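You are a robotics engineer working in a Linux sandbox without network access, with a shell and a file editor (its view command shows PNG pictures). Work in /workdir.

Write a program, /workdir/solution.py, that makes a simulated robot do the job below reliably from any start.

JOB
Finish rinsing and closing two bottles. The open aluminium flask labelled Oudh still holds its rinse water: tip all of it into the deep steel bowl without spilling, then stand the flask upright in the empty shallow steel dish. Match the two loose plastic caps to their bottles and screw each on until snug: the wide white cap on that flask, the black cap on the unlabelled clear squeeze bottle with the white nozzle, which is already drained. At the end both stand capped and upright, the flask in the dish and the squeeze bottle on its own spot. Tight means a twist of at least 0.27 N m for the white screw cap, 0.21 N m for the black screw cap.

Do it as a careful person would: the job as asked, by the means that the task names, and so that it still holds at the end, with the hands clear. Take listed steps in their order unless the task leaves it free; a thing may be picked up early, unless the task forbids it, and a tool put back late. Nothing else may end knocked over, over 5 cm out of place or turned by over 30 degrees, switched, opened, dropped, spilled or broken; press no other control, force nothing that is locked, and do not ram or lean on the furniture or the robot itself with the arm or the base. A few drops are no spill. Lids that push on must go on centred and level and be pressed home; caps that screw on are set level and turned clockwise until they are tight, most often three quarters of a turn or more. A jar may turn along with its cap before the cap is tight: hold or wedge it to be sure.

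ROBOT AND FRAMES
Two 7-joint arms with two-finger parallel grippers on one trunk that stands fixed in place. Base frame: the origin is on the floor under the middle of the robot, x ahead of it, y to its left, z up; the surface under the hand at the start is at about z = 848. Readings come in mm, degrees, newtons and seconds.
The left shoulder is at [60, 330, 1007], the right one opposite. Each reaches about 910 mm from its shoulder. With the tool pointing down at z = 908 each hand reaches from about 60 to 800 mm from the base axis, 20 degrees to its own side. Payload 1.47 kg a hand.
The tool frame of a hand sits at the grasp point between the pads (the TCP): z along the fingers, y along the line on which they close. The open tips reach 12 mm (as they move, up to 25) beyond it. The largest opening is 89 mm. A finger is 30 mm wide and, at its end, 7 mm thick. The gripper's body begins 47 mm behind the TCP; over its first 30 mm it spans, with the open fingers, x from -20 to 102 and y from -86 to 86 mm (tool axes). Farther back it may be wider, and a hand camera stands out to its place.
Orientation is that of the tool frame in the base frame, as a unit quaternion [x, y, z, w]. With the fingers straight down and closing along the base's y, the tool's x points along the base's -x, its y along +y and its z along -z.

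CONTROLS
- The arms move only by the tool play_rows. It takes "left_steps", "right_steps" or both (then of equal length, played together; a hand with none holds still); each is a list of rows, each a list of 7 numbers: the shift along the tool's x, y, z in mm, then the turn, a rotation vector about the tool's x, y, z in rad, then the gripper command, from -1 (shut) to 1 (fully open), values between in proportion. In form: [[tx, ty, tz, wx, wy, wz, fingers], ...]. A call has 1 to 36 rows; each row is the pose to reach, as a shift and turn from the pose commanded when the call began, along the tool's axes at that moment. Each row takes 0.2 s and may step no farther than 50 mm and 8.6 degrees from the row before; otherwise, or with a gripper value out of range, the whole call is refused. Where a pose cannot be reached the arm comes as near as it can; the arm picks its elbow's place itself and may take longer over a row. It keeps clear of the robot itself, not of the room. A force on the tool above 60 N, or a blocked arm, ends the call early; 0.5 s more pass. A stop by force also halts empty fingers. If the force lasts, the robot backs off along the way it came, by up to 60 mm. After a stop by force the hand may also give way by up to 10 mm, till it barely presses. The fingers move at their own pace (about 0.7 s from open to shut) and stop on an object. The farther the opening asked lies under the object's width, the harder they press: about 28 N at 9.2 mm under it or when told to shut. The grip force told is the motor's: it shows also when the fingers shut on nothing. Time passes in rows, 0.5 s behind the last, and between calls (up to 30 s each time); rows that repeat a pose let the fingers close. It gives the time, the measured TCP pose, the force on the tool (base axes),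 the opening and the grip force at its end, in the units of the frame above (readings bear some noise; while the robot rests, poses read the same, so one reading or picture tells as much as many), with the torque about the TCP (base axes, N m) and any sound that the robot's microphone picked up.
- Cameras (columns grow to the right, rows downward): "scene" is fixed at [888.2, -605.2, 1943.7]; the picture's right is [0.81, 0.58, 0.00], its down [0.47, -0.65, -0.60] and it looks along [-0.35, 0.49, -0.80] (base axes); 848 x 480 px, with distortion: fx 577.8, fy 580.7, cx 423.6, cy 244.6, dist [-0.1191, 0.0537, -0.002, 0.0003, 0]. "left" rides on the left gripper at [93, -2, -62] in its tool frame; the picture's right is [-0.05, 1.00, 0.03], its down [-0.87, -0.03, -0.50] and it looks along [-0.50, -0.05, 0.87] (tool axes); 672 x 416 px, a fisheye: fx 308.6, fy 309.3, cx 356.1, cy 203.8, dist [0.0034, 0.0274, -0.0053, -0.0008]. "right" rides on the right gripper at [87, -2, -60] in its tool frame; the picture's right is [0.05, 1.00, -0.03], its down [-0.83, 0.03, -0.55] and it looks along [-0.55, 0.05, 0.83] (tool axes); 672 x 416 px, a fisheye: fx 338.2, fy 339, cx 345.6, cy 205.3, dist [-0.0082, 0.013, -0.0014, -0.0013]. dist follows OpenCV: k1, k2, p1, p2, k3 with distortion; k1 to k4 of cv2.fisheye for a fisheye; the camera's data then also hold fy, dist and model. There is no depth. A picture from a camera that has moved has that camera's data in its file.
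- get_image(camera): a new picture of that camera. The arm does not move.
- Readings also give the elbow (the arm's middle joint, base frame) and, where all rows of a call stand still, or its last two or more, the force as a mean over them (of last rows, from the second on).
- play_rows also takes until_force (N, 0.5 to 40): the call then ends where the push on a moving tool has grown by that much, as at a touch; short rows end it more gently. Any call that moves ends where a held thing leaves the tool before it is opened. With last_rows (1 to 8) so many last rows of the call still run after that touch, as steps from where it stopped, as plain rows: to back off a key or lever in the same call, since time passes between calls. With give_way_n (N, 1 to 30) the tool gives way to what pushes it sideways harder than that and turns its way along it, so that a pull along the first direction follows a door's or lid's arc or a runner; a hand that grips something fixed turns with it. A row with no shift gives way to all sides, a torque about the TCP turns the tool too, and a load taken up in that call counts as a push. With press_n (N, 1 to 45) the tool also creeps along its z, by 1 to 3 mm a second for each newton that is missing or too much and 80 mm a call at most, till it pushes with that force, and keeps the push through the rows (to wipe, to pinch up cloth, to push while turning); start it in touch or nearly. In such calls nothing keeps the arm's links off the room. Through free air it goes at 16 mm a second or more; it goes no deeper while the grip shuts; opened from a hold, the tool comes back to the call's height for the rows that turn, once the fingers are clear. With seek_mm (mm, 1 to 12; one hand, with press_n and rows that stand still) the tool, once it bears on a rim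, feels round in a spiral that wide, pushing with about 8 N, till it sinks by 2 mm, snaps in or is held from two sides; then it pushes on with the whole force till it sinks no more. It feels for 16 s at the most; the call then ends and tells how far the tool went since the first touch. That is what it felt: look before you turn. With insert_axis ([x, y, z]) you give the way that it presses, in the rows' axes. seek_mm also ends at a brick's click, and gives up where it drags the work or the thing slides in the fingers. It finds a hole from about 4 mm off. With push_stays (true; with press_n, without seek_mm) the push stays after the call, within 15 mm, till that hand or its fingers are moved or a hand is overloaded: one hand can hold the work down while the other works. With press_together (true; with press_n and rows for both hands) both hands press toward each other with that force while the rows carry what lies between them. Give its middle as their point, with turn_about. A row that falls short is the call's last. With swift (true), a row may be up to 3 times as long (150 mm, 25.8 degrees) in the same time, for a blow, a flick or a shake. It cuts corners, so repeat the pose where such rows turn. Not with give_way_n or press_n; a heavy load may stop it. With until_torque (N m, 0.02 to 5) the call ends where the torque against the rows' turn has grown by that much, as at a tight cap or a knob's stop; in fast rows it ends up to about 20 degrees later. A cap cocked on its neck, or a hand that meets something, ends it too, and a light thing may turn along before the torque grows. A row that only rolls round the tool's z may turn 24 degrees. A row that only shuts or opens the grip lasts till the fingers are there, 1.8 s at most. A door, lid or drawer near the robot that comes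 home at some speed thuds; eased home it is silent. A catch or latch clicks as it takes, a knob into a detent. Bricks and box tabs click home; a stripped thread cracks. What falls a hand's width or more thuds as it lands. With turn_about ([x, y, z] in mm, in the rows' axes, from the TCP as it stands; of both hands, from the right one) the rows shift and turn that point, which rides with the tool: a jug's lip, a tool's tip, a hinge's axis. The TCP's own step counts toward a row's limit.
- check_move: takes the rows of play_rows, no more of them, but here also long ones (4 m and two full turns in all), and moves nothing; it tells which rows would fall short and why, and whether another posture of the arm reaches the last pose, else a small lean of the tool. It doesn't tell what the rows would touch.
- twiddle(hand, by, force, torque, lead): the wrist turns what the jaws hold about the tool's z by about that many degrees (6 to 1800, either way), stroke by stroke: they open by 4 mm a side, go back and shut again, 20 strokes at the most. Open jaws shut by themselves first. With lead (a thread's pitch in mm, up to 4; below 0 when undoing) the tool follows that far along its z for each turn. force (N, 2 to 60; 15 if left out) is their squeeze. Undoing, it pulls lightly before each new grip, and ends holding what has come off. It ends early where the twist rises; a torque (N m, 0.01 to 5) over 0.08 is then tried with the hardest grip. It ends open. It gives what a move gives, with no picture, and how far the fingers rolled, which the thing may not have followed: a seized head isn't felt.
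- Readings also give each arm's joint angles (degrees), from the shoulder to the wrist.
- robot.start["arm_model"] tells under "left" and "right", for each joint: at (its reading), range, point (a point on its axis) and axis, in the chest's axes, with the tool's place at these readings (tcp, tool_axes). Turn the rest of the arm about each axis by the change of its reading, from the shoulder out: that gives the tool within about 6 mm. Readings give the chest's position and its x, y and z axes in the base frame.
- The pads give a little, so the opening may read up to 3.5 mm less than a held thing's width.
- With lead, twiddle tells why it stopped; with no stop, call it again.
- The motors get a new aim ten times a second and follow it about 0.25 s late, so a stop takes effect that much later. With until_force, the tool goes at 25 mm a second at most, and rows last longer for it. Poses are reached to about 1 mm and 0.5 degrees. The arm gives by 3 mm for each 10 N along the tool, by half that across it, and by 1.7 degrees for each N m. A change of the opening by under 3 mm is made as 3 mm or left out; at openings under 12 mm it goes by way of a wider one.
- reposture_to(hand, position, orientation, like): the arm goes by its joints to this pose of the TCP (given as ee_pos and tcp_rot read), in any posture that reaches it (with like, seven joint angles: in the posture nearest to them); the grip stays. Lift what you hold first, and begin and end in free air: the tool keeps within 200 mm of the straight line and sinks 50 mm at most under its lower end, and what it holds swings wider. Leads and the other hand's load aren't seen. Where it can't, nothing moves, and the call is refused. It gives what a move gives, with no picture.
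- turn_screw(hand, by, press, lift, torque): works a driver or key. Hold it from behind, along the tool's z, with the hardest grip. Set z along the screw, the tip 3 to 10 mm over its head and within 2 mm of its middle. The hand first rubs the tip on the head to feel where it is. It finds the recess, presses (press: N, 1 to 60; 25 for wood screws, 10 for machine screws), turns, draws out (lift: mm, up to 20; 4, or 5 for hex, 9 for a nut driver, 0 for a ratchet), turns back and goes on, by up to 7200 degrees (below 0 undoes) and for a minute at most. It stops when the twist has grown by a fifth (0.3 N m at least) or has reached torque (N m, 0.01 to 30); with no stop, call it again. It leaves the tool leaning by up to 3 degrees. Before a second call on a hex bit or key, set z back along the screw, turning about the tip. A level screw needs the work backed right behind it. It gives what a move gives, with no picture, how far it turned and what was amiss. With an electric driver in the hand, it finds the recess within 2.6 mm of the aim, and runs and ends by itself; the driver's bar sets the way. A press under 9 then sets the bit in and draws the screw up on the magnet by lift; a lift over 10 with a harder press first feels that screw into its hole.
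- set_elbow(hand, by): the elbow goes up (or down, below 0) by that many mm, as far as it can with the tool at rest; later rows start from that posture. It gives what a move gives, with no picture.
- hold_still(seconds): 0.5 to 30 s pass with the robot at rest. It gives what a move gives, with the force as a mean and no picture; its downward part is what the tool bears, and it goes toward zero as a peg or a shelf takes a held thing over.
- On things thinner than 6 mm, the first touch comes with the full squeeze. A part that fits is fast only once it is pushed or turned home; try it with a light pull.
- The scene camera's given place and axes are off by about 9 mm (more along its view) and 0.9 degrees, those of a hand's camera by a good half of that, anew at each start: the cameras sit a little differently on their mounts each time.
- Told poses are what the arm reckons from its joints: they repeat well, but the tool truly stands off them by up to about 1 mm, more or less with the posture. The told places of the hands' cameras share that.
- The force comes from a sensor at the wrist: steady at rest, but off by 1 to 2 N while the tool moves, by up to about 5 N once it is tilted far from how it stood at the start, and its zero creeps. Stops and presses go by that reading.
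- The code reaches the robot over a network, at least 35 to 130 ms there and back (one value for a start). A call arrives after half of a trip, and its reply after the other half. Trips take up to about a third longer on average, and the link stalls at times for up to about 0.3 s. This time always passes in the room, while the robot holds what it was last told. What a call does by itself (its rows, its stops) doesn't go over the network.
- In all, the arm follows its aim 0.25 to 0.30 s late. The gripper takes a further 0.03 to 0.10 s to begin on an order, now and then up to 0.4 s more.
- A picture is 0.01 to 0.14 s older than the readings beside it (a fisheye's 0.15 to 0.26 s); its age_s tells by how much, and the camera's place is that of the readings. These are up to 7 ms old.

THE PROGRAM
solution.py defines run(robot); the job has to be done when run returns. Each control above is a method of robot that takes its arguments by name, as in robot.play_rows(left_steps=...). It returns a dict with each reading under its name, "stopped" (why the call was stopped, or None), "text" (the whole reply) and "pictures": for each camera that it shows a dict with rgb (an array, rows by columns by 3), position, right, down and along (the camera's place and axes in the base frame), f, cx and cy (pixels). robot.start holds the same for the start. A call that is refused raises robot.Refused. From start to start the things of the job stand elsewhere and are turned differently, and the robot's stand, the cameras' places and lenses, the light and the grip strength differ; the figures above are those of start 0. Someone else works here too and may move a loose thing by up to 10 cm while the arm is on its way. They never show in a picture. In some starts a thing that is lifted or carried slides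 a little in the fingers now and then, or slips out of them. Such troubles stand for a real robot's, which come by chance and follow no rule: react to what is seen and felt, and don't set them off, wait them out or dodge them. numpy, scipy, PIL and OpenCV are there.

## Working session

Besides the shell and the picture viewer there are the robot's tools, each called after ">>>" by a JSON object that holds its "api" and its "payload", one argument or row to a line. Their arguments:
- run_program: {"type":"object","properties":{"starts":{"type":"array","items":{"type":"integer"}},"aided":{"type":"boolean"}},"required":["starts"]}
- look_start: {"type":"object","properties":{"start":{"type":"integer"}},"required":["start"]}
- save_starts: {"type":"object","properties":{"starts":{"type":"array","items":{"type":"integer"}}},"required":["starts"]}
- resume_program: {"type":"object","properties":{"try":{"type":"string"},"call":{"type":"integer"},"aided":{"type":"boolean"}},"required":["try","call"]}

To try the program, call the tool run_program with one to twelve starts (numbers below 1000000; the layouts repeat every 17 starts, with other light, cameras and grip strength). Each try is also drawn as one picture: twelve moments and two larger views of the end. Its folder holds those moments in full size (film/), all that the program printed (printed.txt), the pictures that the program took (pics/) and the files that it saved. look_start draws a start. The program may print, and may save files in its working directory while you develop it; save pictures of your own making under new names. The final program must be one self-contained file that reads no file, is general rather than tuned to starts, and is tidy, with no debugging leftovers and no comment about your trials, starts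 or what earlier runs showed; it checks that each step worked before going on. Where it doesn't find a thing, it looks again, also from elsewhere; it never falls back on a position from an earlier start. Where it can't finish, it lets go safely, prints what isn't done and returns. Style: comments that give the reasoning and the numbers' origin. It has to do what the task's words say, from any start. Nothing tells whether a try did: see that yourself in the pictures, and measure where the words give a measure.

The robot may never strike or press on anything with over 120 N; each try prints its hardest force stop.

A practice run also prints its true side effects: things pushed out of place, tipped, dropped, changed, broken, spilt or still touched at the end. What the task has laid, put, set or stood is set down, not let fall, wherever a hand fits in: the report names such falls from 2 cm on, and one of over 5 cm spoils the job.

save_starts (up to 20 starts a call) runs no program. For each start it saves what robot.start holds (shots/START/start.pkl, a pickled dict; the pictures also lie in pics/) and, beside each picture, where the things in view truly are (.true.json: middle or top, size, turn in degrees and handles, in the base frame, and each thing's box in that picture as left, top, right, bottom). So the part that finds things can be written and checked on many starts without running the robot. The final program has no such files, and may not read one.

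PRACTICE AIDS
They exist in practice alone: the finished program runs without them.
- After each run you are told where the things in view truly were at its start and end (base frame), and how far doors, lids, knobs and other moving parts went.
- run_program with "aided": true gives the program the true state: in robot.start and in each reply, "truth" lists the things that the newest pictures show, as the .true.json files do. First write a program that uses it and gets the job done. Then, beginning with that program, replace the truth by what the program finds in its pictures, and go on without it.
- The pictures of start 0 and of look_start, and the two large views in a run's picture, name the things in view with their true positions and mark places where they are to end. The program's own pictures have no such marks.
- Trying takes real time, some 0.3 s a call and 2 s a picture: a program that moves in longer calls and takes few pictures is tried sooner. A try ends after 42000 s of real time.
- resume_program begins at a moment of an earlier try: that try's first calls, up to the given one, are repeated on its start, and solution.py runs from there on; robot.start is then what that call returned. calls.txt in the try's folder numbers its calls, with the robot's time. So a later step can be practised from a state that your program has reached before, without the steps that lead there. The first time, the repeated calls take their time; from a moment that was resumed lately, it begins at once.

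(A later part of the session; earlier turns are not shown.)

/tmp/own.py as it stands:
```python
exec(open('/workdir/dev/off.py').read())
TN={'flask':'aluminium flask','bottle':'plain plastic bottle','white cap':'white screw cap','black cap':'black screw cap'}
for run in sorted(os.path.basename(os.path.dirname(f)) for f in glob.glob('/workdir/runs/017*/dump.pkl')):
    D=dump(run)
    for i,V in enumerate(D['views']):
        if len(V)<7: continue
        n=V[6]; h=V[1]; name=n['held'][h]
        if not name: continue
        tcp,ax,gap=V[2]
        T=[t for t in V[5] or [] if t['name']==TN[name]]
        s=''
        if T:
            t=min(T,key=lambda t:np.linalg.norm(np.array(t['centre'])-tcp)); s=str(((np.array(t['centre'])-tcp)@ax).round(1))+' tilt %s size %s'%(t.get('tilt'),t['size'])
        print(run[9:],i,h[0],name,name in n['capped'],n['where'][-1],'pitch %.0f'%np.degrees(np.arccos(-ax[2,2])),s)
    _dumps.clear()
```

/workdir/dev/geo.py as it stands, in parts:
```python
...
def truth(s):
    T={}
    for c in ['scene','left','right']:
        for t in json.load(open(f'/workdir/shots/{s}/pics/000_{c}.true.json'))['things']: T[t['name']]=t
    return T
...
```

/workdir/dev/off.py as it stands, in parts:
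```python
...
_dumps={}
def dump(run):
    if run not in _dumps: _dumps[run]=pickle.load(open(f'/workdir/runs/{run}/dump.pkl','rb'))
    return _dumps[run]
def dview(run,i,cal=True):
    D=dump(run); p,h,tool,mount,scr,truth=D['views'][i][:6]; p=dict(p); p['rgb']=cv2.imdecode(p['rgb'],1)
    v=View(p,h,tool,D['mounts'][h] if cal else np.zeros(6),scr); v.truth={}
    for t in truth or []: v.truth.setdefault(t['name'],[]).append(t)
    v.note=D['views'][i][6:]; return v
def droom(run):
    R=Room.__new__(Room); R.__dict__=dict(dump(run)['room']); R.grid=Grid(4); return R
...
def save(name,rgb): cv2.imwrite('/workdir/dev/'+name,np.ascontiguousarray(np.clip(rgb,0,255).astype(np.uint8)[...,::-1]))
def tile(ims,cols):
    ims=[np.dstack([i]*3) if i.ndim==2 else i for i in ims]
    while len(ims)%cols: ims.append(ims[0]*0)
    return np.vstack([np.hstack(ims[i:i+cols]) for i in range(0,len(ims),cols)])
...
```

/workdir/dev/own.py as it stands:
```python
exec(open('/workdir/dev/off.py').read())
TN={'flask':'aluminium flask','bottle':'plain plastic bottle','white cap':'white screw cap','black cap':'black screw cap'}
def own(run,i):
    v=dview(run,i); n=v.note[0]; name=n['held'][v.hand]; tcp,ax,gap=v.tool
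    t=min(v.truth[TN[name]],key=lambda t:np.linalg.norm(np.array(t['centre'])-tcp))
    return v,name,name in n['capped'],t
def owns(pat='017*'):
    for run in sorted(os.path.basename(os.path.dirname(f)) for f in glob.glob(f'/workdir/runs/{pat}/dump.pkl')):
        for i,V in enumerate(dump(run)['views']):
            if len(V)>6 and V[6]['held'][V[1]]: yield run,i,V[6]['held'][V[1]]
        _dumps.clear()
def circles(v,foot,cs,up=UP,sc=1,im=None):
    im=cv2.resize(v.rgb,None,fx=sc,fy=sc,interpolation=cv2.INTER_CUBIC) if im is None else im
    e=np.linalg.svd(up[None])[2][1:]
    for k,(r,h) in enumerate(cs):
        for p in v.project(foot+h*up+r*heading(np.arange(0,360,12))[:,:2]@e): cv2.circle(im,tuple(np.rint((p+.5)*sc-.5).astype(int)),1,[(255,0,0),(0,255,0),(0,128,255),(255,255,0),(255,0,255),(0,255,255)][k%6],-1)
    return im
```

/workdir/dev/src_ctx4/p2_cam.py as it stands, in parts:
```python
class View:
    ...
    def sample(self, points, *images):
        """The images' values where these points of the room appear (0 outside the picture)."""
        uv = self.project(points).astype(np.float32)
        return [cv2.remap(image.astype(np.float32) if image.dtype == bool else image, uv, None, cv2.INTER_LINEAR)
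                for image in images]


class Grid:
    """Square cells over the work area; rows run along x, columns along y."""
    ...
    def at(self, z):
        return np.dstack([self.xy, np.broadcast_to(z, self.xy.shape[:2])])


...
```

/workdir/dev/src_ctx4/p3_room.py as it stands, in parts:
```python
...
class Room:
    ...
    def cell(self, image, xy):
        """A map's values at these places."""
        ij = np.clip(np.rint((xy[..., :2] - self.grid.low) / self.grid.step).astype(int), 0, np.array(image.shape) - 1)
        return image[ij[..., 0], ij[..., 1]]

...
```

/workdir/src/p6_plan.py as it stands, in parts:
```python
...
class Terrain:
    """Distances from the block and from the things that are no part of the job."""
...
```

>>> {"api": "run_program", "payload": {
  "starts": [4,6,12,10,13,0],
  "aided": true
}}

```text
start 4: the program ran to its end; ended at 1132 s after 541 calls; force stops 0; side effects: none; picture: runs/018_start4/film.png
truly, at the start (base frame, mm): aluminium flask middle [727.0, 16.0, 772.0], turned 84.0 degrees; steel wash bowl middle [649.0, -117.0, 743.0], turned 65.0 degrees; steel drip dish middle [834.0, -15.0, 719.0], turned 84.0 degrees; plain plastic bottle middle [396.0, -169.0, 886.0], turned 84.0 degrees; white nozzle middle [396.0, -169.0, 932.0], turned 84.0 degrees; black screw cap middle [460.0, -227.0, 854.0], turned 84.0 degrees; roll-on bottle middle [366.0, 25.0, 874.0], turned 84.0 degrees; roller plug middle [380.0, -77.0, 847.0], turned -50.0 degrees; black screw cap middle [464.0, -468.0, 804.0], turned 87.0 degrees; oil pump middle [404.0, 438.0, 899.0], slid to -0.0 (shut 0.0, open 13.0); black screw cap middle [425.0, -555.0, 804.0], turned 85.0 degrees; attar stock bottle middle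 [464.0, -468.0, 756.0], turned 87.0 degrees; atomiser button middle [549.0, 242.0, 808.0], slid to -0.0 (shut 0.0, open 6.0)
truly, at the end (base frame, mm): aluminium flask middle [833.0, -17.0, 776.0], turned 105.0 degrees; steel wash bowl middle [649.0, -117.0, 743.0], turned 65.0 degrees; steel drip dish middle [834.0, -18.0, 719.0], turned 84.0 degrees; plain plastic bottle middle [395.0, -170.0, 886.0], turned 82.0 degrees; oil pump middle [404.0, 438.0, 899.0], slid to -0.0 (shut 0.0, open 13.0); black screw cap middle [395.0, -170.0, 934.0], turned -7.0 degrees; pump bottle middle [390.0, 440.0, 793.0], turned 84.0 degrees; glass stirring rod middle [331.0, 336.0, 770.0], turned 122.0 degrees; black screw cap middle [464.0, -468.0, 804.0], turned 87.0 degrees; black screw cap middle [425.0, -555.0, 804.0], turned 85.0 degrees; steel tumbler middle [339.0, 323.0, 746.0], turned 122.0 degrees; attar stock bottle middle [464.0, -468.0, 756.0], turned 87.0 degrees; black screw cap middle [445.0, -647.0, 804.0], turned 84.0 degrees; roller plug middle [380.0, -77.0, 847.0], turned -50.0 degrees; gold cap middle [292.0, -666.0, 785.0], turned 136.0 degrees; attar stock bottle middle [425.0, -555.0, 756.0], turned 85.0 degrees
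truly, parts that move: oil pump slides from 0 (shut) to 13 (open) mm: -0 at the start, -0 to -0 on the way, -0 at the end; atomiser button slides from 0 (shut) to 6 (open) mm: -0 at the start, -0 to -0 on the way, -0 at the end; kitchen scale tare button slides from 0 (shut) to 2 (open) mm: -0 at the start, -0 to -0 on the way, -0 at the end; gift case lid turns from 0 (shut) to 105 (open) degrees: -0 at the start, -0 to -0 on the way, -0 at the end; syringe plunger slides from 0 (shut) to 58 (open) mm: -0 at the start, -0 to -0 on the way, -0 at the end
Trouble: the right hand did not arrive: it fell short.
The white cap is tight: 0.51 N m after 271 degrees.
Trouble: the flask stands off its place.
The black cap is tight: 0.35 N m after 455 degrees.
Done: the flask is emptied, and both bottles stand capped in their places.
robot 1132 s, cpu 175 s, 394 MB

start 6: the program ran to its end; ended at 709 s after 338 calls; force stops 0; side effects: none; picture: runs/018_start6/film.png
truly, at the start (base frame, mm): aluminium flask middle [706.0, 28.0, 779.0], turned 83.0 degrees; steel wash bowl middle [616.0, -144.0, 751.0], turned -87.0 degrees; steel drip dish middle [813.0, -5.0, 727.0], turned 83.0 degrees; plain plastic bottle middle [373.0, -154.0, 894.0], turned 83.0 degrees; white nozzle middle [373.0, -154.0, 940.0], turned 83.0 degrees; roll-on bottle middle [345.0, 40.0, 881.0], turned 83.0 degrees; black screw cap middle [436.0, -212.0, 861.0], turned 83.0 degrees; roller plug middle [358.0, -62.0, 854.0], turned -51.0 degrees; atomiser button middle [447.0, 329.0, 816.0], slid to -0.0 (shut 0.0, open 6.0); oil pump middle [388.0, 453.0, 907.0], slid to -0.0 (shut 0.0, open 13.0)
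truly, at the end (base frame, mm): aluminium flask middle [813.0, -7.0, 783.0], turned 51.0 degrees; steel wash bowl middle [616.0, -144.0, 751.0], turned -87.0 degrees; steel drip dish middle [813.0, -5.0, 727.0], turned 83.0 degrees; plain plastic bottle middle [371.0, -153.0, 894.0], turned 76.0 degrees; oil pump middle [388.0, 453.0, 907.0], slid to -0.0 (shut 0.0, open 13.0); black screw cap middle [371.0, -153.0, 942.0], turned -14.0 degrees; black screw cap middle [438.0, -454.0, 811.0], turned 87.0 degrees; atomiser button middle [447.0, 329.0, 816.0], slid to -0.0 (shut 0.0, open 6.0); pump bottle middle [374.0, 455.0, 800.0], turned 83.0 degrees; glass stirring rod middle [310.0, 355.0, 778.0], turned 136.0 degrees; black screw cap middle [397.0, -540.0, 811.0], turned 85.0 degrees; steel tumbler middle [320.0, 345.0, 753.0], turned 136.0 degrees; attar stock bottle middle [438.0, -454.0, 764.0], turned 87.0 degrees; black screw cap middle [416.0, -633.0, 811.0], turned 83.0 degrees; gold cap middle [279.0, -633.0, 792.0], turned 59.0 degrees; rose water atomiser middle [447.0, 329.0, 761.0], turned 101.0 degrees
truly, parts that move: atomiser button slides from 0 (shut) to 6 (open) mm: -0 at the start, -0 to -0 on the way, -0 at the end; oil pump slides from 0 (shut) to 13 (open) mm: -0 at the start, -0 to -0 on the way, -0 at the end; kitchen scale tare button slides from 0 (shut) to 2 (open) mm: -0 at the start, -0 to -0 on the way, -0 at the end; gift case lid turns from 0 (shut) to 105 (open) degrees: -0 at the start, -0 to -0 on the way, -0 at the end; syringe plunger slides from 0 (shut) to 58 (open) mm: -0 at the start, -0 to -0 on the way, -0 at the end
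The white cap is tight: 0.51 N m after 277 degrees.
The black cap is tight: 0.29 N m after 469 degrees.
Done: the flask is emptied, and both bottles stand capped in their places.
robot 709 s, cpu 113 s, 452 MB

start 12: the program ran to its end; ended at 781 s after 362 calls; force stops 0; side effects: none; picture: runs/018_start12/film.png
truly, at the start (base frame, mm): aluminium flask middle [719.0, 69.0, 776.0], turned 85.0 degrees; steel wash bowl middle [644.0, -56.0, 747.0], turned -176.0 degrees; steel drip dish middle [827.0, 40.0, 723.0], turned 85.0 degrees; plain plastic bottle middle [391.0, -122.0, 890.0], turned 85.0 degrees; roll-on bottle middle [358.0, 71.0, 877.0], turned 85.0 degrees; white nozzle middle [391.0, -122.0, 936.0], turned 85.0 degrees; roller plug middle [374.0, -30.0, 850.0], turned -49.0 degrees; black screw cap middle [456.0, -179.0, 857.0], turned 85.0 degrees; oil pump middle [388.0, 485.0, 903.0], slid to -0.0 (shut 0.0, open 13.0); glass stirring rod middle [398.0, 367.0, 774.0], turned 97.0 degrees; atomiser button middle [569.0, 341.0, 812.0], slid to -0.0 (shut 0.0, open 6.0)
truly, at the end (base frame, mm): aluminium flask middle [825.0, 43.0, 780.0], turned 86.0 degrees; steel wash bowl middle [644.0, -56.0, 747.0], turned -176.0 degrees; steel drip dish middle [827.0, 40.0, 723.0], turned 85.0 degrees; plain plastic bottle middle [391.0, -122.0, 890.0], turned 85.0 degrees; oil pump middle [388.0, 485.0, 903.0], slid to -0.0 (shut 0.0, open 13.0); black screw cap middle [391.0, -122.0, 938.0], turned 10.0 degrees; black screw cap middle [465.0, -420.0, 808.0], turned 88.0 degrees; black screw cap middle [427.0, -507.0, 808.0], turned 87.0 degrees; pump bottle middle [374.0, 486.0, 796.0], turned 85.0 degrees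; glass stirring rod middle [398.0, 367.0, 774.0], turned 97.0 degrees; steel tumbler middle [400.0, 352.0, 749.0], turned 97.0 degrees; black screw cap middle [449.0, -600.0, 808.0], turned 85.0 degrees; gold cap middle [326.0, -624.0, 789.0], turned 93.0 degrees; roll-on bottle middle [358.0, 71.0, 877.0], turned 85.0 degrees; attar stock bottle middle [465.0, -420.0, 760.0], turned 88.0 degrees; attar stock bottle middle [427.0, -507.0, 760.0], turned 87.0 degrees
truly, parts that move: oil pump slides from 0 (shut) to 13 (open) mm: -0 at the start, -0 to -0 on the way, -0 at the end; atomiser button slides from 0 (shut) to 6 (open) mm: -0 at the start, -0 to -0 on the way, -0 at the end; gift case lid turns from 0 (shut) to 105 (open) degrees: -0 at the start, -0 to -0 on the way, -0 at the end; syringe plunger slides from 0 (shut) to 58 (open) mm: -0 at the start, -0 to -0 on the way, -0 at the end
Trouble: the left hand does not hold the flask: its opening reads 27 mm.
The white cap is tight: 0.46 N m after 274 degrees.
The black cap is tight: 0.40 N m after 453 degrees.
Done: the flask is emptied, and both bottles stand capped in their places.
robot 781 s, cpu 161 s, 482 MB

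start 10: the program ran to its end; ended at 723 s after 319 calls; force stops 0; side effects: none; picture: runs/018_start10/film.png
truly, at the start (base frame, mm): aluminium flask middle [542.0, -99.0, 782.0], turned -90.0 degrees; steel wash bowl middle [634.0, 57.0, 754.0], turned 108.0 degrees; steel drip dish middle [432.0, -78.0, 730.0], turned -90.0 degrees; plain plastic bottle middle [853.0, 119.0, 897.0], turned -90.0 degrees
truly, at the end (base frame, mm): aluminium flask middle [432.0, -76.0, 786.0], turned -111.0 degrees; steel wash bowl middle [634.0, 57.0, 754.0], turned 108.0 degrees; steel drip dish middle [432.0, -78.0, 730.0], turned -90.0 degrees; plain plastic bottle middle [854.0, 118.0, 897.0], turned -93.0 degrees; tester card middle [340.0, -467.0, 721.0], turned -90.0 degrees
truly, parts that move: syringe plunger slides from 0 (shut) to 58 (open) mm: -0 at the start, -0 to -0 on the way, -0 at the end; atomiser button slides from 0 (shut) to 6 (open) mm: -0 at the start, -0 to -0 on the way, -0 at the end; oil pump slides from 0 (shut) to 13 (open) mm: -0 at the start, -0 to -0 on the way, -0 at the end; kitchen scale tare button slides from 0 (shut) to 2 (open) mm: -0 at the start, -0 to -0 on the way, -0 at the end
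The white cap is tight: 0.46 N m after 276 degrees.
The black cap is tight: 0.35 N m after 453 degrees.
Done: the flask is emptied, and both bottles stand capped in their places.
robot 723 s, cpu 102 s, 411 MB

start 13: the program ran to its end; ended at 661 s after 315 calls; force stops 0; side effects: none; picture: runs/018_start13/film.png
truly, at the start (base frame, mm): aluminium flask middle [692.0, 82.0, 767.0], turned 87.0 degrees; steel wash bowl middle [584.0, -95.0, 738.0], turned 74.0 degrees; steel drip dish middle [801.0, 56.0, 714.0], turned 87.0 degrees; plain plastic bottle middle [370.0, -120.0, 881.0], turned 87.0 degrees; white nozzle middle [370.0, -120.0, 927.0], turned 87.0 degrees; roll-on bottle middle [331.0, 72.0, 868.0], turned 87.0 degrees; black screw cap middle [437.0, -174.0, 848.0], turned 87.0 degrees; roller plug middle [350.0, -29.0, 841.0], turned -47.0 degrees; black screw cap middle [454.0, -416.0, 799.0], turned 90.0 degrees; glass stirring rod middle [310.0, 342.0, 765.0], turned 130.0 degrees; atomiser button middle [426.0, 402.0, 803.0], slid to -0.0 (shut 0.0, open 6.0); oil pump middle [348.0, 487.0, 894.0], slid to -0.0 (shut 0.0, open 13.0); steel tumbler middle [319.0, 331.0, 740.0], turned 130.0 degrees
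truly, at the end (base frame, mm): aluminium flask middle [800.0, 57.0, 771.0], turned 69.0 degrees; steel wash bowl middle [584.0, -95.0, 738.0], turned 74.0 degrees; steel drip dish middle [801.0, 56.0, 714.0], turned 87.0 degrees; plain plastic bottle middle [370.0, -120.0, 881.0], turned 86.0 degrees; oil pump middle [348.0, 487.0, 894.0], slid to -0.0 (shut 0.0, open 13.0); black screw cap middle [370.0, -120.0, 929.0], turned 11.0 degrees; atomiser button middle [426.0, 402.0, 803.0], slid to -0.0 (shut 0.0, open 6.0); black screw cap middle [454.0, -416.0, 799.0], turned 90.0 degrees; black screw cap middle [419.0, -504.0, 799.0], turned 88.0 degrees; pump bottle middle [334.0, 487.0, 787.0], turned 87.0 degrees; glass stirring rod middle [310.0, 342.0, 765.0], turned 130.0 degrees; steel tumbler middle [319.0, 331.0, 740.0], turned 130.0 degrees; black screw cap middle [444.0, -595.0, 799.0], turned 87.0 degrees; rose water atomiser middle [426.0, 402.0, 748.0], turned 87.0 degrees; gold cap middle [282.0, -618.0, 780.0], turned 81.0 degrees; roll-on bottle middle [331.0, 72.0, 868.0], turned 87.0 degrees
truly, parts that move: atomiser button slides from 0 (shut) to 6 (open) mm: -0 at the start, -0 to -0 on the way, -0 at the end; oil pump slides from 0 (shut) to 13 (open) mm: -0 at the start, -0 to -0 on the way, -0 at the end; kitchen scale tare button slides from 0 (shut) to 2 (open) mm: -0 at the start, -0 to -0 on the way, -0 at the end; gift case lid turns from 0 (shut) to 105 (open) degrees: -0 at the start, -0 to -0 on the way, -0 at the end; syringe plunger slides from 0 (shut) to 58 (open) mm: -0 at the start, -0 to -0 on the way, -0 at the end
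The white cap is tight: 0.47 N m after 275 degrees.
The black cap is tight: 0.39 N m after 455 degrees.
Done: the flask is emptied, and both bottles stand capped in their places.
robot 661 s, cpu 96 s, 388 MB

start 0: the program ran to its end; ended at 638 s after 312 calls; force stops 0; side effects: none; picture: runs/018_start0/film.png
truly, at the start (base frame, mm): aluminium flask middle [703.0, 102.0, 781.0], turned 97.0 degrees; steel wash bowl middle [639.0, -26.0, 752.0], turned 17.0 degrees; steel drip dish middle [815.0, 95.0, 728.0], turned 97.0 degrees; plain plastic bottle middle [421.0, -153.0, 895.0], turned 97.0 degrees; white nozzle middle [421.0, -153.0, 941.0], turned 97.0 degrees; roller plug middle [386.0, -66.0, 855.0], turned -37.0 degrees; roll-on bottle middle [349.0, 30.0, 882.0], turned 97.0 degrees; black screw cap middle [497.0, -194.0, 862.0], turned 97.0 degrees; oil pump middle [294.0, 441.0, 908.0], slid to -0.0 (shut 0.0, open 13.0); atomiser button middle [449.0, 311.0, 817.0], slid to -0.0 (shut 0.0, open 6.0); glass stirring rod middle [276.0, 288.0, 779.0], turned 46.0 degrees; steel tumbler middle [266.0, 278.0, 754.0], turned 46.0 degrees; rose water atomiser middle [449.0, 311.0, 762.0], turned 127.0 degrees
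truly, at the end (base frame, mm): aluminium flask middle [814.0, 96.0, 785.0], turned 125.0 degrees; steel wash bowl middle [639.0, -26.0, 752.0], turned 17.0 degrees; steel drip dish middle [815.0, 94.0, 728.0], turned 97.0 degrees; plain plastic bottle middle [421.0, -152.0, 895.0], turned 96.0 degrees; oil pump middle [294.0, 441.0, 908.0], slid to -0.0 (shut 0.0, open 13.0); black screw cap middle [421.0, -152.0, 943.0], turned 6.0 degrees; pump bottle middle [280.0, 439.0, 801.0], turned 97.0 degrees; atomiser button middle [449.0, 311.0, 817.0], slid to -0.0 (shut 0.0, open 6.0); glass stirring rod middle [276.0, 288.0, 779.0], turned 46.0 degrees; steel tumbler middle [266.0, 278.0, 754.0], turned 46.0 degrees; black screw cap middle [555.0, -429.0, 813.0], turned 100.0 degrees; black screw cap middle [536.0, -522.0, 813.0], turned 98.0 degrees; rose water atomiser middle [449.0, 311.0, 762.0], turned 127.0 degrees; gift case lid middle [295.0, 592.0, 755.0], turned to -0.0 degrees (shut 0.0, open 105.0)
truly, parts that move: oil pump slides from 0 (shut) to 13 (open) mm: -0 at the start, -0 to -0 on the way, -0 at the end; atomiser button slides from 0 (shut) to 6 (open) mm: -0 at the start, -0 to -0 on the way, -0 at the end; syringe plunger slides from 0 (shut) to 58 (open) mm: -0 at the start, -0 to -0 on the way, -0 at the end; gift case lid turns from 0 (shut) to 105 (open) degrees: -0 at the start, -0 to -0 on the way, -0 at the end
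The white cap is tight: 0.51 N m after 276 degrees.
The black cap is tight: 0.41 N m after 452 degrees.
Done: the flask is emptied, and both bottles stand capped in their places.
robot 638 s, cpu 79 s, 463 MB
```

```bash
cd /workdir && cat > dev/tr.sh <<'EOF'
#!/bin/bash
# tr.sh run before after : context of each TROUBLE
grep -v "^      view [0-9]\|^has_slid\|-> has_slid False\|^touch_down\|-> carry" /workdir/runs/$1/log.txt | sed -E 's/  +/ /g; s/, /,/g; s/stopped in //; s/ q ?\[[^]]*\]//g' | cut -c1-${W:-190} | grep -B$2 -A$3 "${4:-^TROUBLE}"
EOF
chmod +x dev/tr.sh; dev/tr.sh 018_start4 22 3; echo ======; dev/tr.sh 018_start12 8 9
```

```text
 175 t361 play_r r [ 476.3 -122.9 862.5] yaw -11.9 F [0.1,-0.4,1.0] T [0.04,0.0,0.01] g 56.8 {'until_force': 3} row 11 (right hand): the force on the tool changed by as much as was asked; th
 -> touch_down True
 176 t362 play_r r [ 476.3 -122.8 866. ] yaw -11.9 F [0.0,0.0,0.4] T [0.0,0.01,0.01] g 56.8 
 177 t364 play_r r [ 476.3 -122.8 865.9] yaw -11.9 F [0.0,0.0,0.4] T [0.01,0.0,0.01] g 33.2 
seat_cap right flask
carry right .
 178 t366 play_r r [ 476.2 -122.6 901.8] yaw -11.9 F [-0.2,-0.2,0.1] T [0.03,-0.01,0.0] g 33.2 
 179 t367 hold_s r [ 476.1 -122.7 901.3] yaw -11.9 F [-0.1,-0.1,0.3] T [0.01,0.0,0.0] g 33.2 
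 TRUE white screw cap [477.0,-123.0,884.0] foot [876.0,892.0] yaw 39.0 tilt 0
 slide [-0.3 0.4 -1. ] -1.0 0.59
 181 t372 play_r r [ 494.2 79.7 1024.6] yaw -11.9 F [-0.3,-0.3,0.4] T [0.06,-0.04,0.0] g 33.2 
 182 t373 hold_s r [ 494.2 79.4 1024.7] yaw -11.9 F [-0.2,-0.5,0.4] T [0.08,-0.03,0.0] g 33.2 
 TRUE white screw cap [495.0,79.0,1008.0] foot [1000.0,1016.0] yaw 39.0 tilt 0
 slide [ 0.2 0.4 -1. ] 0.0 0.50
 184 t375 play_r r [ 494. 79.7 1007.8] yaw -11.9 F [-0.1,-0.2,0.4] T [0.03,-0.02,0.01] g 33.2 {'until_force': 5} 
 185 t379 play_r r [493.9 79.9 986.5] yaw -11.9 F [-0.5,-0.6,0.9] T [0.06,-0.05,0.01] g 33.2 {'until_force': 3} row 18 (right hand): the force on the tool changed by as much as was asked; th
 -> touch_down True
 186 t396 play_r r [494.2 80.3 986.4] yaw -12.9 F [-1.7,-0.6,8.9] T [0.18,-0.04,0.01] g 33.2 {'press_n': 8,'seek_mm': 4} {'the right tool went since the first touch': [-0.1,-0.1,0.2]}
 187 t413 play_r r [494.2 79.6 986.9] yaw -16.6 F [-1.6,-0.4,7.7] T [0.17,-0.06,0.03] g 33.2 {'press_n': 8,'seek_mm': 4} {'the right tool went since the first touch': [0.0,-0.8,0.5]}
 188 t430 play_r r [496.6 79.1 987.1] yaw -16.6 F [-5.9,3.2,8.5] T [0.29,0.07,0.09] g 33.2 {'press_n': 8,'seek_mm': 7} {'the right tool went since the first touch': [2.5,-0.7,0.2]}
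carry right .
 189 t432 play_r r [ 500.3 74.4 1066. ] yaw -17.1 F [-0.4,-0.2,0.3] T [0.05,-0.05,0.0] g 33.2 
TROUBLE the right hand did not arrive: it fell short
clear_hands
put_aside right
put right [ 476.4 -122.7 840.3]
--
has_moved dish view77 7
 refine ['dish'] [833.9 -17.2 711.5] -> [834.1 -16.7 711.5] 0.71
 -> has_moved False
 352 t759 play_r r [831.6 -20.1 801.5] yaw 59.9 F [-0.4,-0.1,0.4] T [0.01,0.07,-0.1] g 55.6 {'until_force': 5} 
 353 t764 play_r r [831.7 -20.1 776.4] yaw 59.8 F [0.0,-0.1,1.6] T [0.04,0.05,-0.09] g 55.6 {'until_force': 3} row 21 (right hand): the force on the tool changed by as much as was asked; the
 -> touch_down True
let_go right flask
 354 t765 play_r r [831.6 -20.1 776.3] yaw 59.9 F [-0.5,0.0,0.7] T [0.01,0.06,-0.11] g 88.4 
 355 t769 play_r r [795.8 -81.3 901.2] yaw 59.9 F [-0.4,-0.1,0.7] T [0.01,0.06,-0.11] g 88.4 
 356 t770 hold_s r [795.8 -80.8 901.1] yaw 60.0 F [-0.3,0.0,0.7] T [-0.01,0.07,-0.1] g 88.4 
 TRUE aluminium flask [828.0,-26.0,776.0] foot [715.0,838.0] yaw 105.0 tilt 0
 TRUE white screw cap [828.0,-26.0,833.0] foot [825.0,841.0] yaw 90.0 tilt 0
has_moved flask view78
 refine ['capped flask'] [833.9 -17.2 715.5] -> [828.4 -26. 715.5] 0.58
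 refine ['capped flask'] [824.9 -26.2 715.5] -> [828.5 -26.7 715.5] 0.57
 refine ['capped flask'] [752.9 -74.2 715.5] -> [749.3 -72.9 715.5] 0.18
 refine ['capped flask'] [827.9 -56.2 715.5] -> [830.6 -51.3 715.5] 0.28
 refine ['capped flask'] [866.9 -68.2 715.5] -> [865.4 -67.9 715.5] 0.16
 -> has_moved True
 358 t772 play_r r [ 794.5 -81. 1090.2] yaw 59.9 F [-0.4,-0.1,0.5] T [0.03,0.05,-0.11] g 88.4 
 359 t775 repost l [ 300.2 399.7 1150.4] yaw 0.0 F [-0.3,0.3,0.3] T [-0.04,-0.03,0.02] g 88.8 
 360 t777 repost r [ 299.8 -400. 1149.6] yaw 0.0 F [-0.3,0.1,0.7] T [0.01,-0.03,0.01] g 88.4 
TROUBLE the flask stands off its place
clear_hands
put_aside left
unload left
======
has_moved flask view28
 refine ['flask'] [825.5 41.4 718.9] -> [825.2 41.4 718.9] 0.71
 -> has_moved True
 105 t236 play_r l [821.8 46.6 776.7] yaw -60.0 F [-0.2,0.6,0.1] T [-0.05,0.01,-0.02] g 88.8 {'until_force': 6} 
 106 t238 play_r l [822.1 46.9 776.8] yaw -59.9 F [0.1,0.7,0.3] T [-0.04,0.04,-0.05] g 56.4 
put left [464. 88. 843.3]
carry left . None
 107 t240 play_r l [823.4 46.3 850.3] yaw -59.9 F [-0.2,0.9,2.1] T [0.01,0.01,-0.02] g 26.7 row 8 (left hand): the held thing left the tool; the commanded pose is now the measured one 
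TROUBLE the left hand does not hold the flask: its opening reads 27 mm
clear_hands
put_aside right
unload right
rise right
put_aside left
unload left
 108 t242 play_r l [824.2 46.2 850.5] yaw -60.0 F [0.0,0.8,1.7] T [-0.05,-0.04,-0.03] g 26.7 {'until_force': 3} row 4 (left hand): the force on the tool changed by as much as was asked; the 
 109 t243 play_r l [823.4 46.7 850.7] yaw -59.9 F [0.0,0.6,0.3] T [-0.03,0.03,-0.03] g 51.2 
rise left
```

```bash
cd /workdir && cat > dev/tw.sh <<'EOF'
#!/bin/bash
for r in /workdir/runs/$1; do [ -f $r/log.txt ] || continue; awk -v r=$(basename $r) '/^tighten/{f=1; printf "\n%s %s: ", r, $3} /^(let_go|Traceback|take|TROUBLE)/{f=0} f && /until_torque/{match($0,/yaw [-0-9.]+/); y=substr($0,RSTART+4,RLENGTH-4); printf "[%s%.0f] ", ($0~/torque grew/?"S":""), y} f && /hold_s/{match($0,/T \[[^]]*\]/); split(substr($0,RSTART+3,RLENGTH-4),a,", "); printf "%d ", a[3]*100}' $r/log.txt; done; echo
EOF
chmod +x dev/tw.sh; dev/tw.sh "018*"
```

```text
018_start0 flask: 0 [268] 4 0 [268] 4 1 [268] 3 0 [S-36] 25 32 33 34 33 34 1 [S-14] 11 34 34 41 52 
018_start0 bottle: 1 [220] 0 0 [220] 1 0 [220] -1 0 [220] 1 -1 [220] 0 -1 [S250] 40 
018_start10 flask: 1 [34] 2 0 [34] 2 0 [34] 1 0 [S81] 24 41 43 46 
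018_start10 bottle: 2 [-83] 4 2 [-83] 4 1 [-83] 2 1 [-83] 4 1 [-83] 4 2 [S-54] 23 37 
018_start12 flask: -1 [247] 0 -1 [247] -1 -2 [247] -1 0 [S-64] 4 38 46 
018_start12 bottle: 0 [223] 0 -1 [223] 0 -1 [223] 0 0 [223] -1 0 [223] 0 0 [S253] 15 31 40 
018_start13 flask: 0 [-74] 0 0 [-74] 1 -1 [-74] 0 0 [S-26] 14 39 47 
018_start13 bottle: -1 [223] 1 -1 [223] 1 -1 [223] 1 -2 [223] 1 -2 [223] 1 -2 [S256] 13 21 21 22 21 22 0 [S-58] 20 31 39 
018_start4 flask: 2 [264] 6 2 [264] 7 2 [264] 5 1 [S-45] 42 52 
018_start4 bottle: 2 [208] 5 2 [208] 5 2 [208] 2 2 [208] 5 2 [208] 5 1 [S243] 13 27 26 26 26 25 2 [S-74] 4 26 37 
018_start6 flask: 0 [246] 1 -1 [246] -1 -1 [246] 0 0 [S-65] 4 4 32 42 51 
018_start6 bottle: 2 [208] 3 1 [208] 2 1 [208] 0 1 [208] 1 1 [208] 2 2 [S236] 10 10 9 31 33 35 1 [S-73] 10 10 28 28 28 28 2 [S-73] 9 21 30 30 31 31 
```

```bash
cd /workdir && W=150 dev/tr.sh 018_start4 60 0 "^TROUBLE the right" | head -36 | grep -v "^has_moved\|-> has_moved"; echo; W=150 dev/tr.sh 018_start4 0 0 "slide \|TRUE alu\|TRUE white\|has_slid True\|^let_go\|^seat" | awk '{printf "%s |", $0} /let_go|seat/{print ""}' | sed -E 's/TRUE aluminium flask/F/g; s/TRUE white screw cap/W/g; s/foot \[[^]]*\] yaw [-0-9.]+ //g; s/\.0//g'
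```

```text
 slide [ 2.3 -0. 0.7] 1.0 0.60
 152 t315 play_r l [ 476.3 -119.4 895.4] yaw 267.1 F [-0.2,0.1,-0.1] T [-0.02,-0.01,0.01] g 33.2 {'until_force': 5} 
 153 t320 play_r l [ 476.7 -119.2 868.5] yaw 267.1 F [-0.2,-0.2,0.8] T [0.0,-0.01,0.02] g 33.2 {'until_force': 3} row 22 (left hand): the force on the
 -> touch_down True
let_go left white cap
 154 t321 play_r l [ 476.8 -119.1 868.3] yaw 267.1 F [-0.3,-0.2,0.2] T [0.02,-0.03,0.01] g 57.2 
 155 t323 play_r l [ 476.7 -119.1 938.8] yaw 267.0 F [0.0,0.0,-0.1] T [0.0,0.01,-0.01] g 57.2 
 156 t324 hold_s l [ 477. -118.9 938.5] yaw 267.1 F [-0.1,0.1,-0.2] T [-0.02,0.0,0.0] g 57.2 
 TRUE white screw cap [477.0,-122.0,849.0] foot [841.0,857.0] yaw 39.0 tilt 0
 refine ['white cap'] [ 476. -120. 840.3] -> [ 476.5 -123.3 840.3] 0.94
 158 t327 play_r l [ 477.2 -118.6 1090.5] yaw 267.0 F [-0.2,-0.3,-0.2] T [0.03,-0.01,0.0] g 57.2 
 159 t329 repost l [ 299.3 399.9 1149.6] yaw 0.0 F [0.0,0.1,0.1] T [-0.01,0.0,0.01] g 57.2 
 160 t330 play_r l [ 300.2 400.5 1149.9] yaw 0.0 F [-0.2,-0.1,0.3] T [0.01,-0.02,0.01] g 88.8 
take Way(left 0.8 grip [490,88,895,-60,84,0,0] | approach [455,148,1090,-60,84,0,0]) flask
approach Way(left 0.8 grip [490,88,895,-60,84,0,0] | approach [455,148,1090,-60,84,0,0]) flask
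 161 t336 repost l [ 454.9 148.1 1089.7] yaw -60.1 F [0.5,-1.1,0.1] T [-0.04,0.12,-0.02] g 88.8 
 162 t337 play_r l [ 454.8 148.1 1089.9] yaw -60.1 F [0.4,-1.2,0.2] T [-0.02,0.11,0.0] g 88.8 
 163 t339 play_r l [ 455.2 148.2 1020. ] yaw -60.0 F [0.5,-1.1,0.2] T [-0.01,0.11,-0.01] g 88.8 
 164 t340 hold_s l [ 455.2 148.2 1020. ] yaw -60.0 F [0.3,-1.0,-0.2] T [-0.07,0.08,0.0] g 88.8 
 refine ['flask'] [493.9 81.6 840.3] -> [494. 79.1 840.3] 0.83
 166 t346 play_r l [490.5 84.7 895.2] yaw -60.1 F [0.6,-1.0,0.0] T [-0.04,0.1,-0.05] g 88.8 {'until_force': 6} 
 167 t348 play_r l [490.6 84.9 895.3] yaw -60.1 F [0.5,-1.0,0.2] T [-0.02,0.12,-0.02] g 58.4 
take Way(right 1.4 grip [476,-123,867,-12,0,0,0] | approach [476,-123,1090,-12,0,0,0] | lift [476,-123,902,-12,0,0,0] | cross [494,82,1026,-12,0,0,0] 
approach Way(right 1.4 grip [476,-123,867,-12,0,0,0] | approach [476,-123,1090,-12,0,0,0] | lift [476,-123,902,-12,0,0,0] | cross [494,82,1026,-12,0,0
 168 t350 repost r [ 476.2 -122.9 1090.7] yaw -11.9 F [-0.1,-0.6,0.5] T [0.11,-0.01,0.01] g 88.8 
 169 t352 play_r r [ 476.8 -123. 1090.2] yaw -11.9 F [-0.1,-0.3,0.2] T [0.05,-0.01,0.0] g 56.8 
 170 t354 play_r r [ 476.5 -122.9 936.5] yaw -11.9 F [0.0,-0.3,0.3] T [0.07,0.0,0.01] g 56.8 
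 171 t355 hold_s r [ 476.6 -122.9 937. ] yaw -11.9 F [-0.2,-0.3,0.5] T [0.06,-0.02,0.01] g 56.8 
 TRUE aluminium flask [495.0,78.0,902.0] foot [838.0,966.0] yaw 170.0 tilt 6
 refine ['white cap'] [ 476.5 -123.3 840.3] -> [ 476.4 -122.7 840.3] 0.96

 F [727,16,772] tilt 0 |-- | W [757,104,719] tilt 0 |-- | F [727,15,892] tilt 0 | slide [0.6 0.6 0.4] 1 0.67 |-- | F [664,-117,892] tilt 0 | slide [-0. 1. 1.4] 1 0.68 |-- | slide [1.9 0.4 2. ] 2 0.67 |-- | slide [2.1 0.4 1.8] 2 0.68 |-- | F [832,-17,892] tilt 0 | slide [ 0.1 0.4 -1.2] 1 0.69 | -> has_slid True |-- | slide [0. 0. 0.] 0 0.68 |-- | F [835,-17,892] tilt 1 | slide [-0.2 0.6 0.6] 0 0.70 |-- |let_go right flask |
-- | F [834,-16,776] tilt 0 |-- | slide [0.8 0.6 0.8] 1 0.69 |-- | F [498,60,942] tilt 5 | slide [-9.5 1. -4.2] 1 0.56 | -> has_slid True |-- | slide [ 0. -0.6 -0.4] 0 0.56 |-- | F [492,68,948] tilt 4 | slide [ 1.6 -0.4 1.4] 1 0.56 |-- |let_go right flask |
-- | F [493,77,902] tilt 5 |-- | W [756,104,754] tilt 0 | slide [-2.6 0.4 2. ] 0 0.67 | -> has_slid True |-- | W [756,104,756] tilt 0 | slide [0. 0. 0.] 0 0.66 |-- | W [476,-122,895] tilt 0 | slide [ 2.3 -0. 0.7] 1 0.60 |-- |let_go left white cap |
-- | W [477,-122,849] tilt 0 |-- | F [495,78,902] tilt 6 |-- |seat_cap right flask |
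-- | W [477,-123,884] tilt 0 | slide [-0.3 0.4 -1. ] -1 0.59 |-- | W [495,79,1008] tilt 0 | slide [ 0.2 0.4 -1. ] 0 0.50 |-- | F [495,78,902] tilt 4 | W [501,74,1055] tilt 0 | slide [-2.1 1.4 -5.4] -2 0.47 | -> has_slid True |-- | W [501,74,1055] tilt 2 | slide [ 0.2 -1. -0.6] 0 0.47 |-- | W [478,-121,1054] tilt 2 | slide [ 0.8 -0.6 -0.4] 0 0.52 |-- |let_go right white cap |
-- | W [447,-137,849] tilt 0 |-- | F [497,79,902] tilt 5 |-- | F [500,80,902] tilt 5 |-- |seat_cap right flask |
-- | W [448,-136,1019] tilt 0 | slide [-0. 0.4 -1. ] 0 0.52 |-- | W [498,81,1019] tilt 0 | slide [-1.1 0. -0.2] -1 0.49 |-- |let_go left flask |
-- | F [501,83,901] tilt 4 | W [501,88,958] tilt 4 |-- | F [503,85,937] tilt 2 | W [503,87,994] tilt 2 | slide [-1.4 1. -2.3] -1 0.83 |-- | F [829,-23,935] tilt 10 | W [834,-15,991] tilt 10 | slide [-5. 0.6 -3.1] -3 0.80 | -> has_slid True |-- | F [829,-23,935] tilt 7 | W [833,-18,991] tilt 7 | slide [-1.1 -0.4 -1.9] -1 0.81 |-- | F [831,-22,935] tilt 7 | W [834,-16,991] tilt 7 | slide [-1.9 0.6 -3.5] -2 0.81 |-- |let_go right flask |
-- | F [828,-26,776] tilt 0 | W [828,-26,833] tilt 0 |-- | F [828,-27,847] tilt 0 |-- | W [828,-27,904] tilt 0 | slide [-1.6 1. -1.9] -1 0.84 |-- | F [832,-17,847] tilt 0 | W [832,-17,904] tilt 0 | slide [-1.8 0.6 -1.9] -1 0.83 |-- |let_go right flask |
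-- | W [833,-17,833] tilt 0 |-- |seat_cap right bottle |
-- | slide [-1.2 1. 0.6] 0 0.51 |-- | slide [ 0.2 -0. 0.4] 0 0.60 |-- |let_go left bottle |
```

```bash
cd /workdir && cat > /tmp/o.py <<'EOF'
exec(open('/workdir/dev/own.py').read())
run='018_start4'; D=dump(run)
ids=[i for i,V in enumerate(D['views']) if V[6]['where'][-1] in('take','let_go') and 28<i<42]; print(ids)
ims=[dview(run,i).rgb for i in ids[1:2]+ids[4:5]]
v=dview(run,4); ims.append(circles(v,np.array([494,79,840.]),[(29,0)]))
v=dview(run,7); ims.append(circles(v,np.array([494,79,840.]),[(29,0)]))
save('m.png',tile(ims,2))
for n,t in geo.truth(4).items():
    if 'cloth' in n or 'cush' in n or 'block' in n or t.get('size',[0])[0]>200: print(n,t)
EOF
python /tmp/o.py; for r in runs/01[5-8]*; do [ -f $r/log.txt ] && grep -h -A12 "^let_go" $r/log.txt | grep "TRUE \(alu\|plain\)" | awk '$NF>0 || $6+0>880' | sed "s|^ *|$r |" ; done | cut -c6-120
```

```text
[29, 30, 35, 36, 40, 41]
015_start1 TRUE aluminium flask [469.0, 9.0, 899.0] foot [838.0, 961.0] yaw 67.0 tilt 0
016_start4 TRUE aluminium flask [495.0, 64.0, 902.0] foot [841.0, 964.0] yaw 165.0 tilt 0
016_start5 TRUE aluminium flask [453.0, 89.0, 916.0] foot [855.0, 978.0] yaw 65.0 tilt 0
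016_start9 TRUE aluminium flask [448.0, 63.0, 903.0] foot [841.0, 964.0] yaw 96.0 tilt 0
017_start0 TRUE aluminium flask [448.0, 75.0, 911.0] foot [849.0, 972.0] yaw 67.0 tilt 0
017_start13 TRUE aluminium flask [448.0, 104.0, 897.0] foot [835.0, 958.0] yaw 56.0 tilt 0
017_start14 TRUE aluminium flask [441.0, -59.0, 910.0] foot [848.0, 971.0] yaw 55.0 tilt 0
017_start4 TRUE aluminium flask [495.0, 66.0, 902.0] foot [840.0, 965.0] yaw 165.0 tilt 1
017_start6 TRUE aluminium flask [477.0, 74.0, 910.0] foot [848.0, 971.0] yaw 106.0 tilt 0
018_start0 TRUE aluminium flask [452.0, 79.0, 911.0] foot [849.0, 972.0] yaw 67.0 tilt 0
018_start12 TRUE aluminium flask [462.0, 89.0, 906.0] foot [844.0, 967.0] yaw 15.0 tilt 0
018_start13 TRUE aluminium flask [440.0, -36.0, 897.0] foot [835.0, 958.0] yaw 12.0 tilt 0
018_start4 TRUE aluminium flask [493.0, 77.0, 902.0] foot [838.0, 966.0] yaw 170.0 tilt 5
018_start4 TRUE aluminium flask [501.0, 83.0, 901.0] foot [838.0, 965.0] yaw 168.0 tilt 4
018_start6 TRUE aluminium flask [477.0, 77.0, 910.0] foot [848.0, 971.0] yaw 112.0 tilt 0
```

View /workdir/dev/m.png

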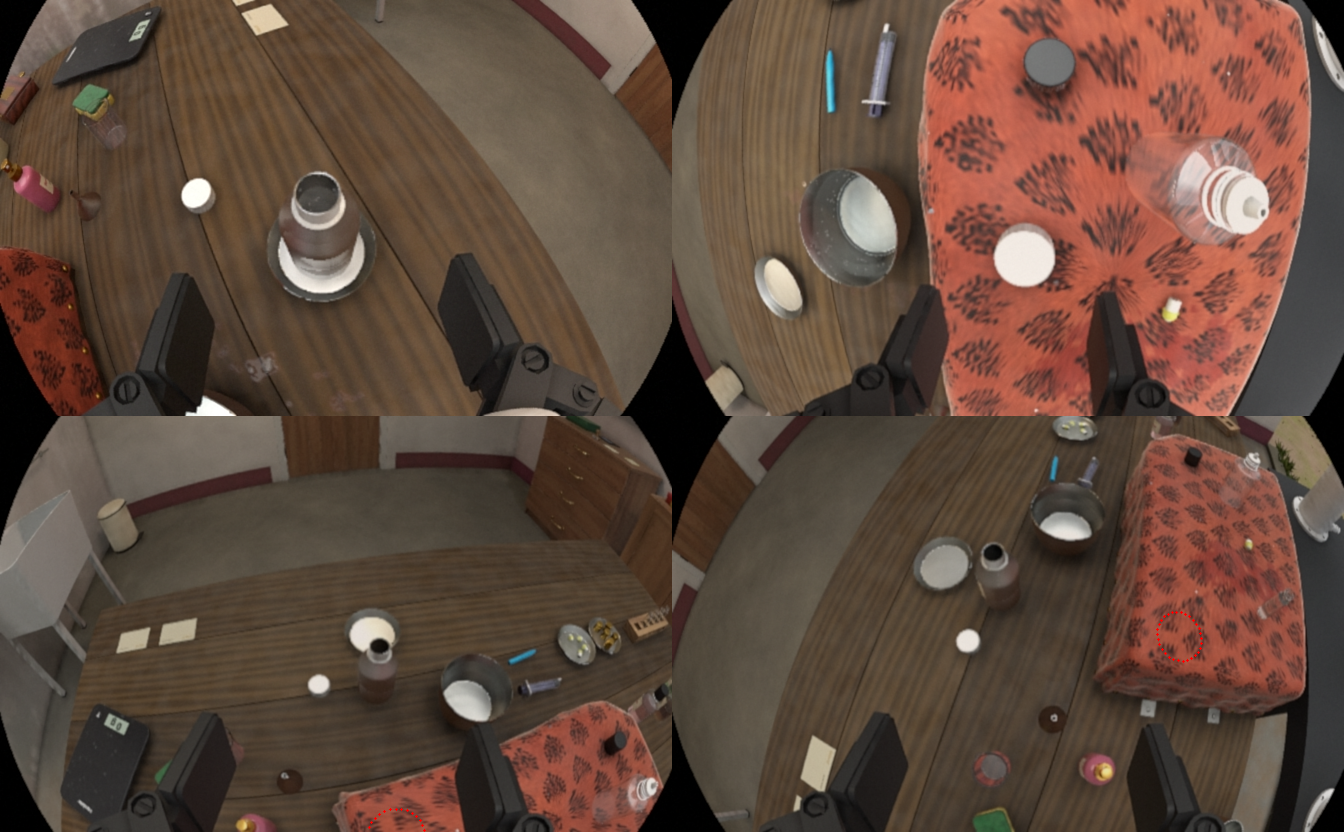

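```bash
cd /workdir && cat > /tmp/o.py <<'EOF'
exec(open('/workdir/dev/own.py').read())
for run,ps in (('016_start4',[(495,64)]),('017_start4',[(495,66)]),('018_start4',[(493,77),(501,83),(477,-122),(460,-227),(396,-169),(366,25)]),('018_start6',[(477,77)]),('017_start13',[(448,104)]),('018_start12',[(462,89)]),('018_start0',[(452,79),(497,-194)]),('016_start5',[(453,89)])):
    R=droom(run); T=Terrain(R,{}); print(run,[(p,R.cell(T.from_block,np.array(p,float)).round()) for p in ps],T.from_block.min(), cv2.minAreaRect(R.grid.xy[R.block].astype(np.float32))[1]); _dumps.clear()
ims=[]
for run in ('018_start4','018_start13','018_start0'):
    D=dump(run); b=D['feet']['bowl']; G=Grid(1,b[:2]-200,b[:2]+200).at(b[2])
    best=lambda ids:max((dview(run,i) for i in ids),key=lambda v:(v.sample(G,v.valid)[0]).mean()*(v.place-b)[2]**2/np.linalg.norm(v.place-b)**3)
    for v in (best(range(19)),best(range(29,len(D['views']),1))): ims.append(v.sample(G,v.rgb)[0][::-1,::-1])
    _dumps.clear()
save('m.png',tile(ims[::2]+ims[1::2],3))
EOF
python /tmp/o.py
```

```text
016_start4 [((495, 64), np.float64(-52.0))] -138.85243966167826 (426.0097351074219, 275.3531799316406)
017_start4 [((495, 66), np.float64(-48.0))] -138.85243966167826 (425.7878723144531, 275.3531799316406)
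018_start4 [((493, 77), np.float64(-40.0)), ((501, 83), np.float64(-32.0)), ((477, -122), np.float64(-64.0)), ((460, -227), np.float64(-68.0)), ((396, -169), np.float64(-136.0)), ((366, 25), np.float64(-92.0))] -140.0 (424.6616516113281, 277.39996337890625)
018_start6 [((477, 77), np.float64(-53.0))] -140.0 (425.1894836425781, 276.9851379394531)
017_start13 [((448, 104), np.float64(-64.0))] -136.0 (416.0, 268.0)
018_start12 [((462, 89), np.float64(-80.0))] -137.46272221951665 (422.4898681640625, 274.6958312988281)
018_start0 [((452, 79), np.float64(-68.0)), ((497, -194), np.float64(-66.0))] -138.85243966167826 (277.6302490234375, 426.46295166015625)
016_start5 [((453, 89), np.float64(-67.0))] -138.10141201305655 (275.4888000488281, 424.82977294921875)
```

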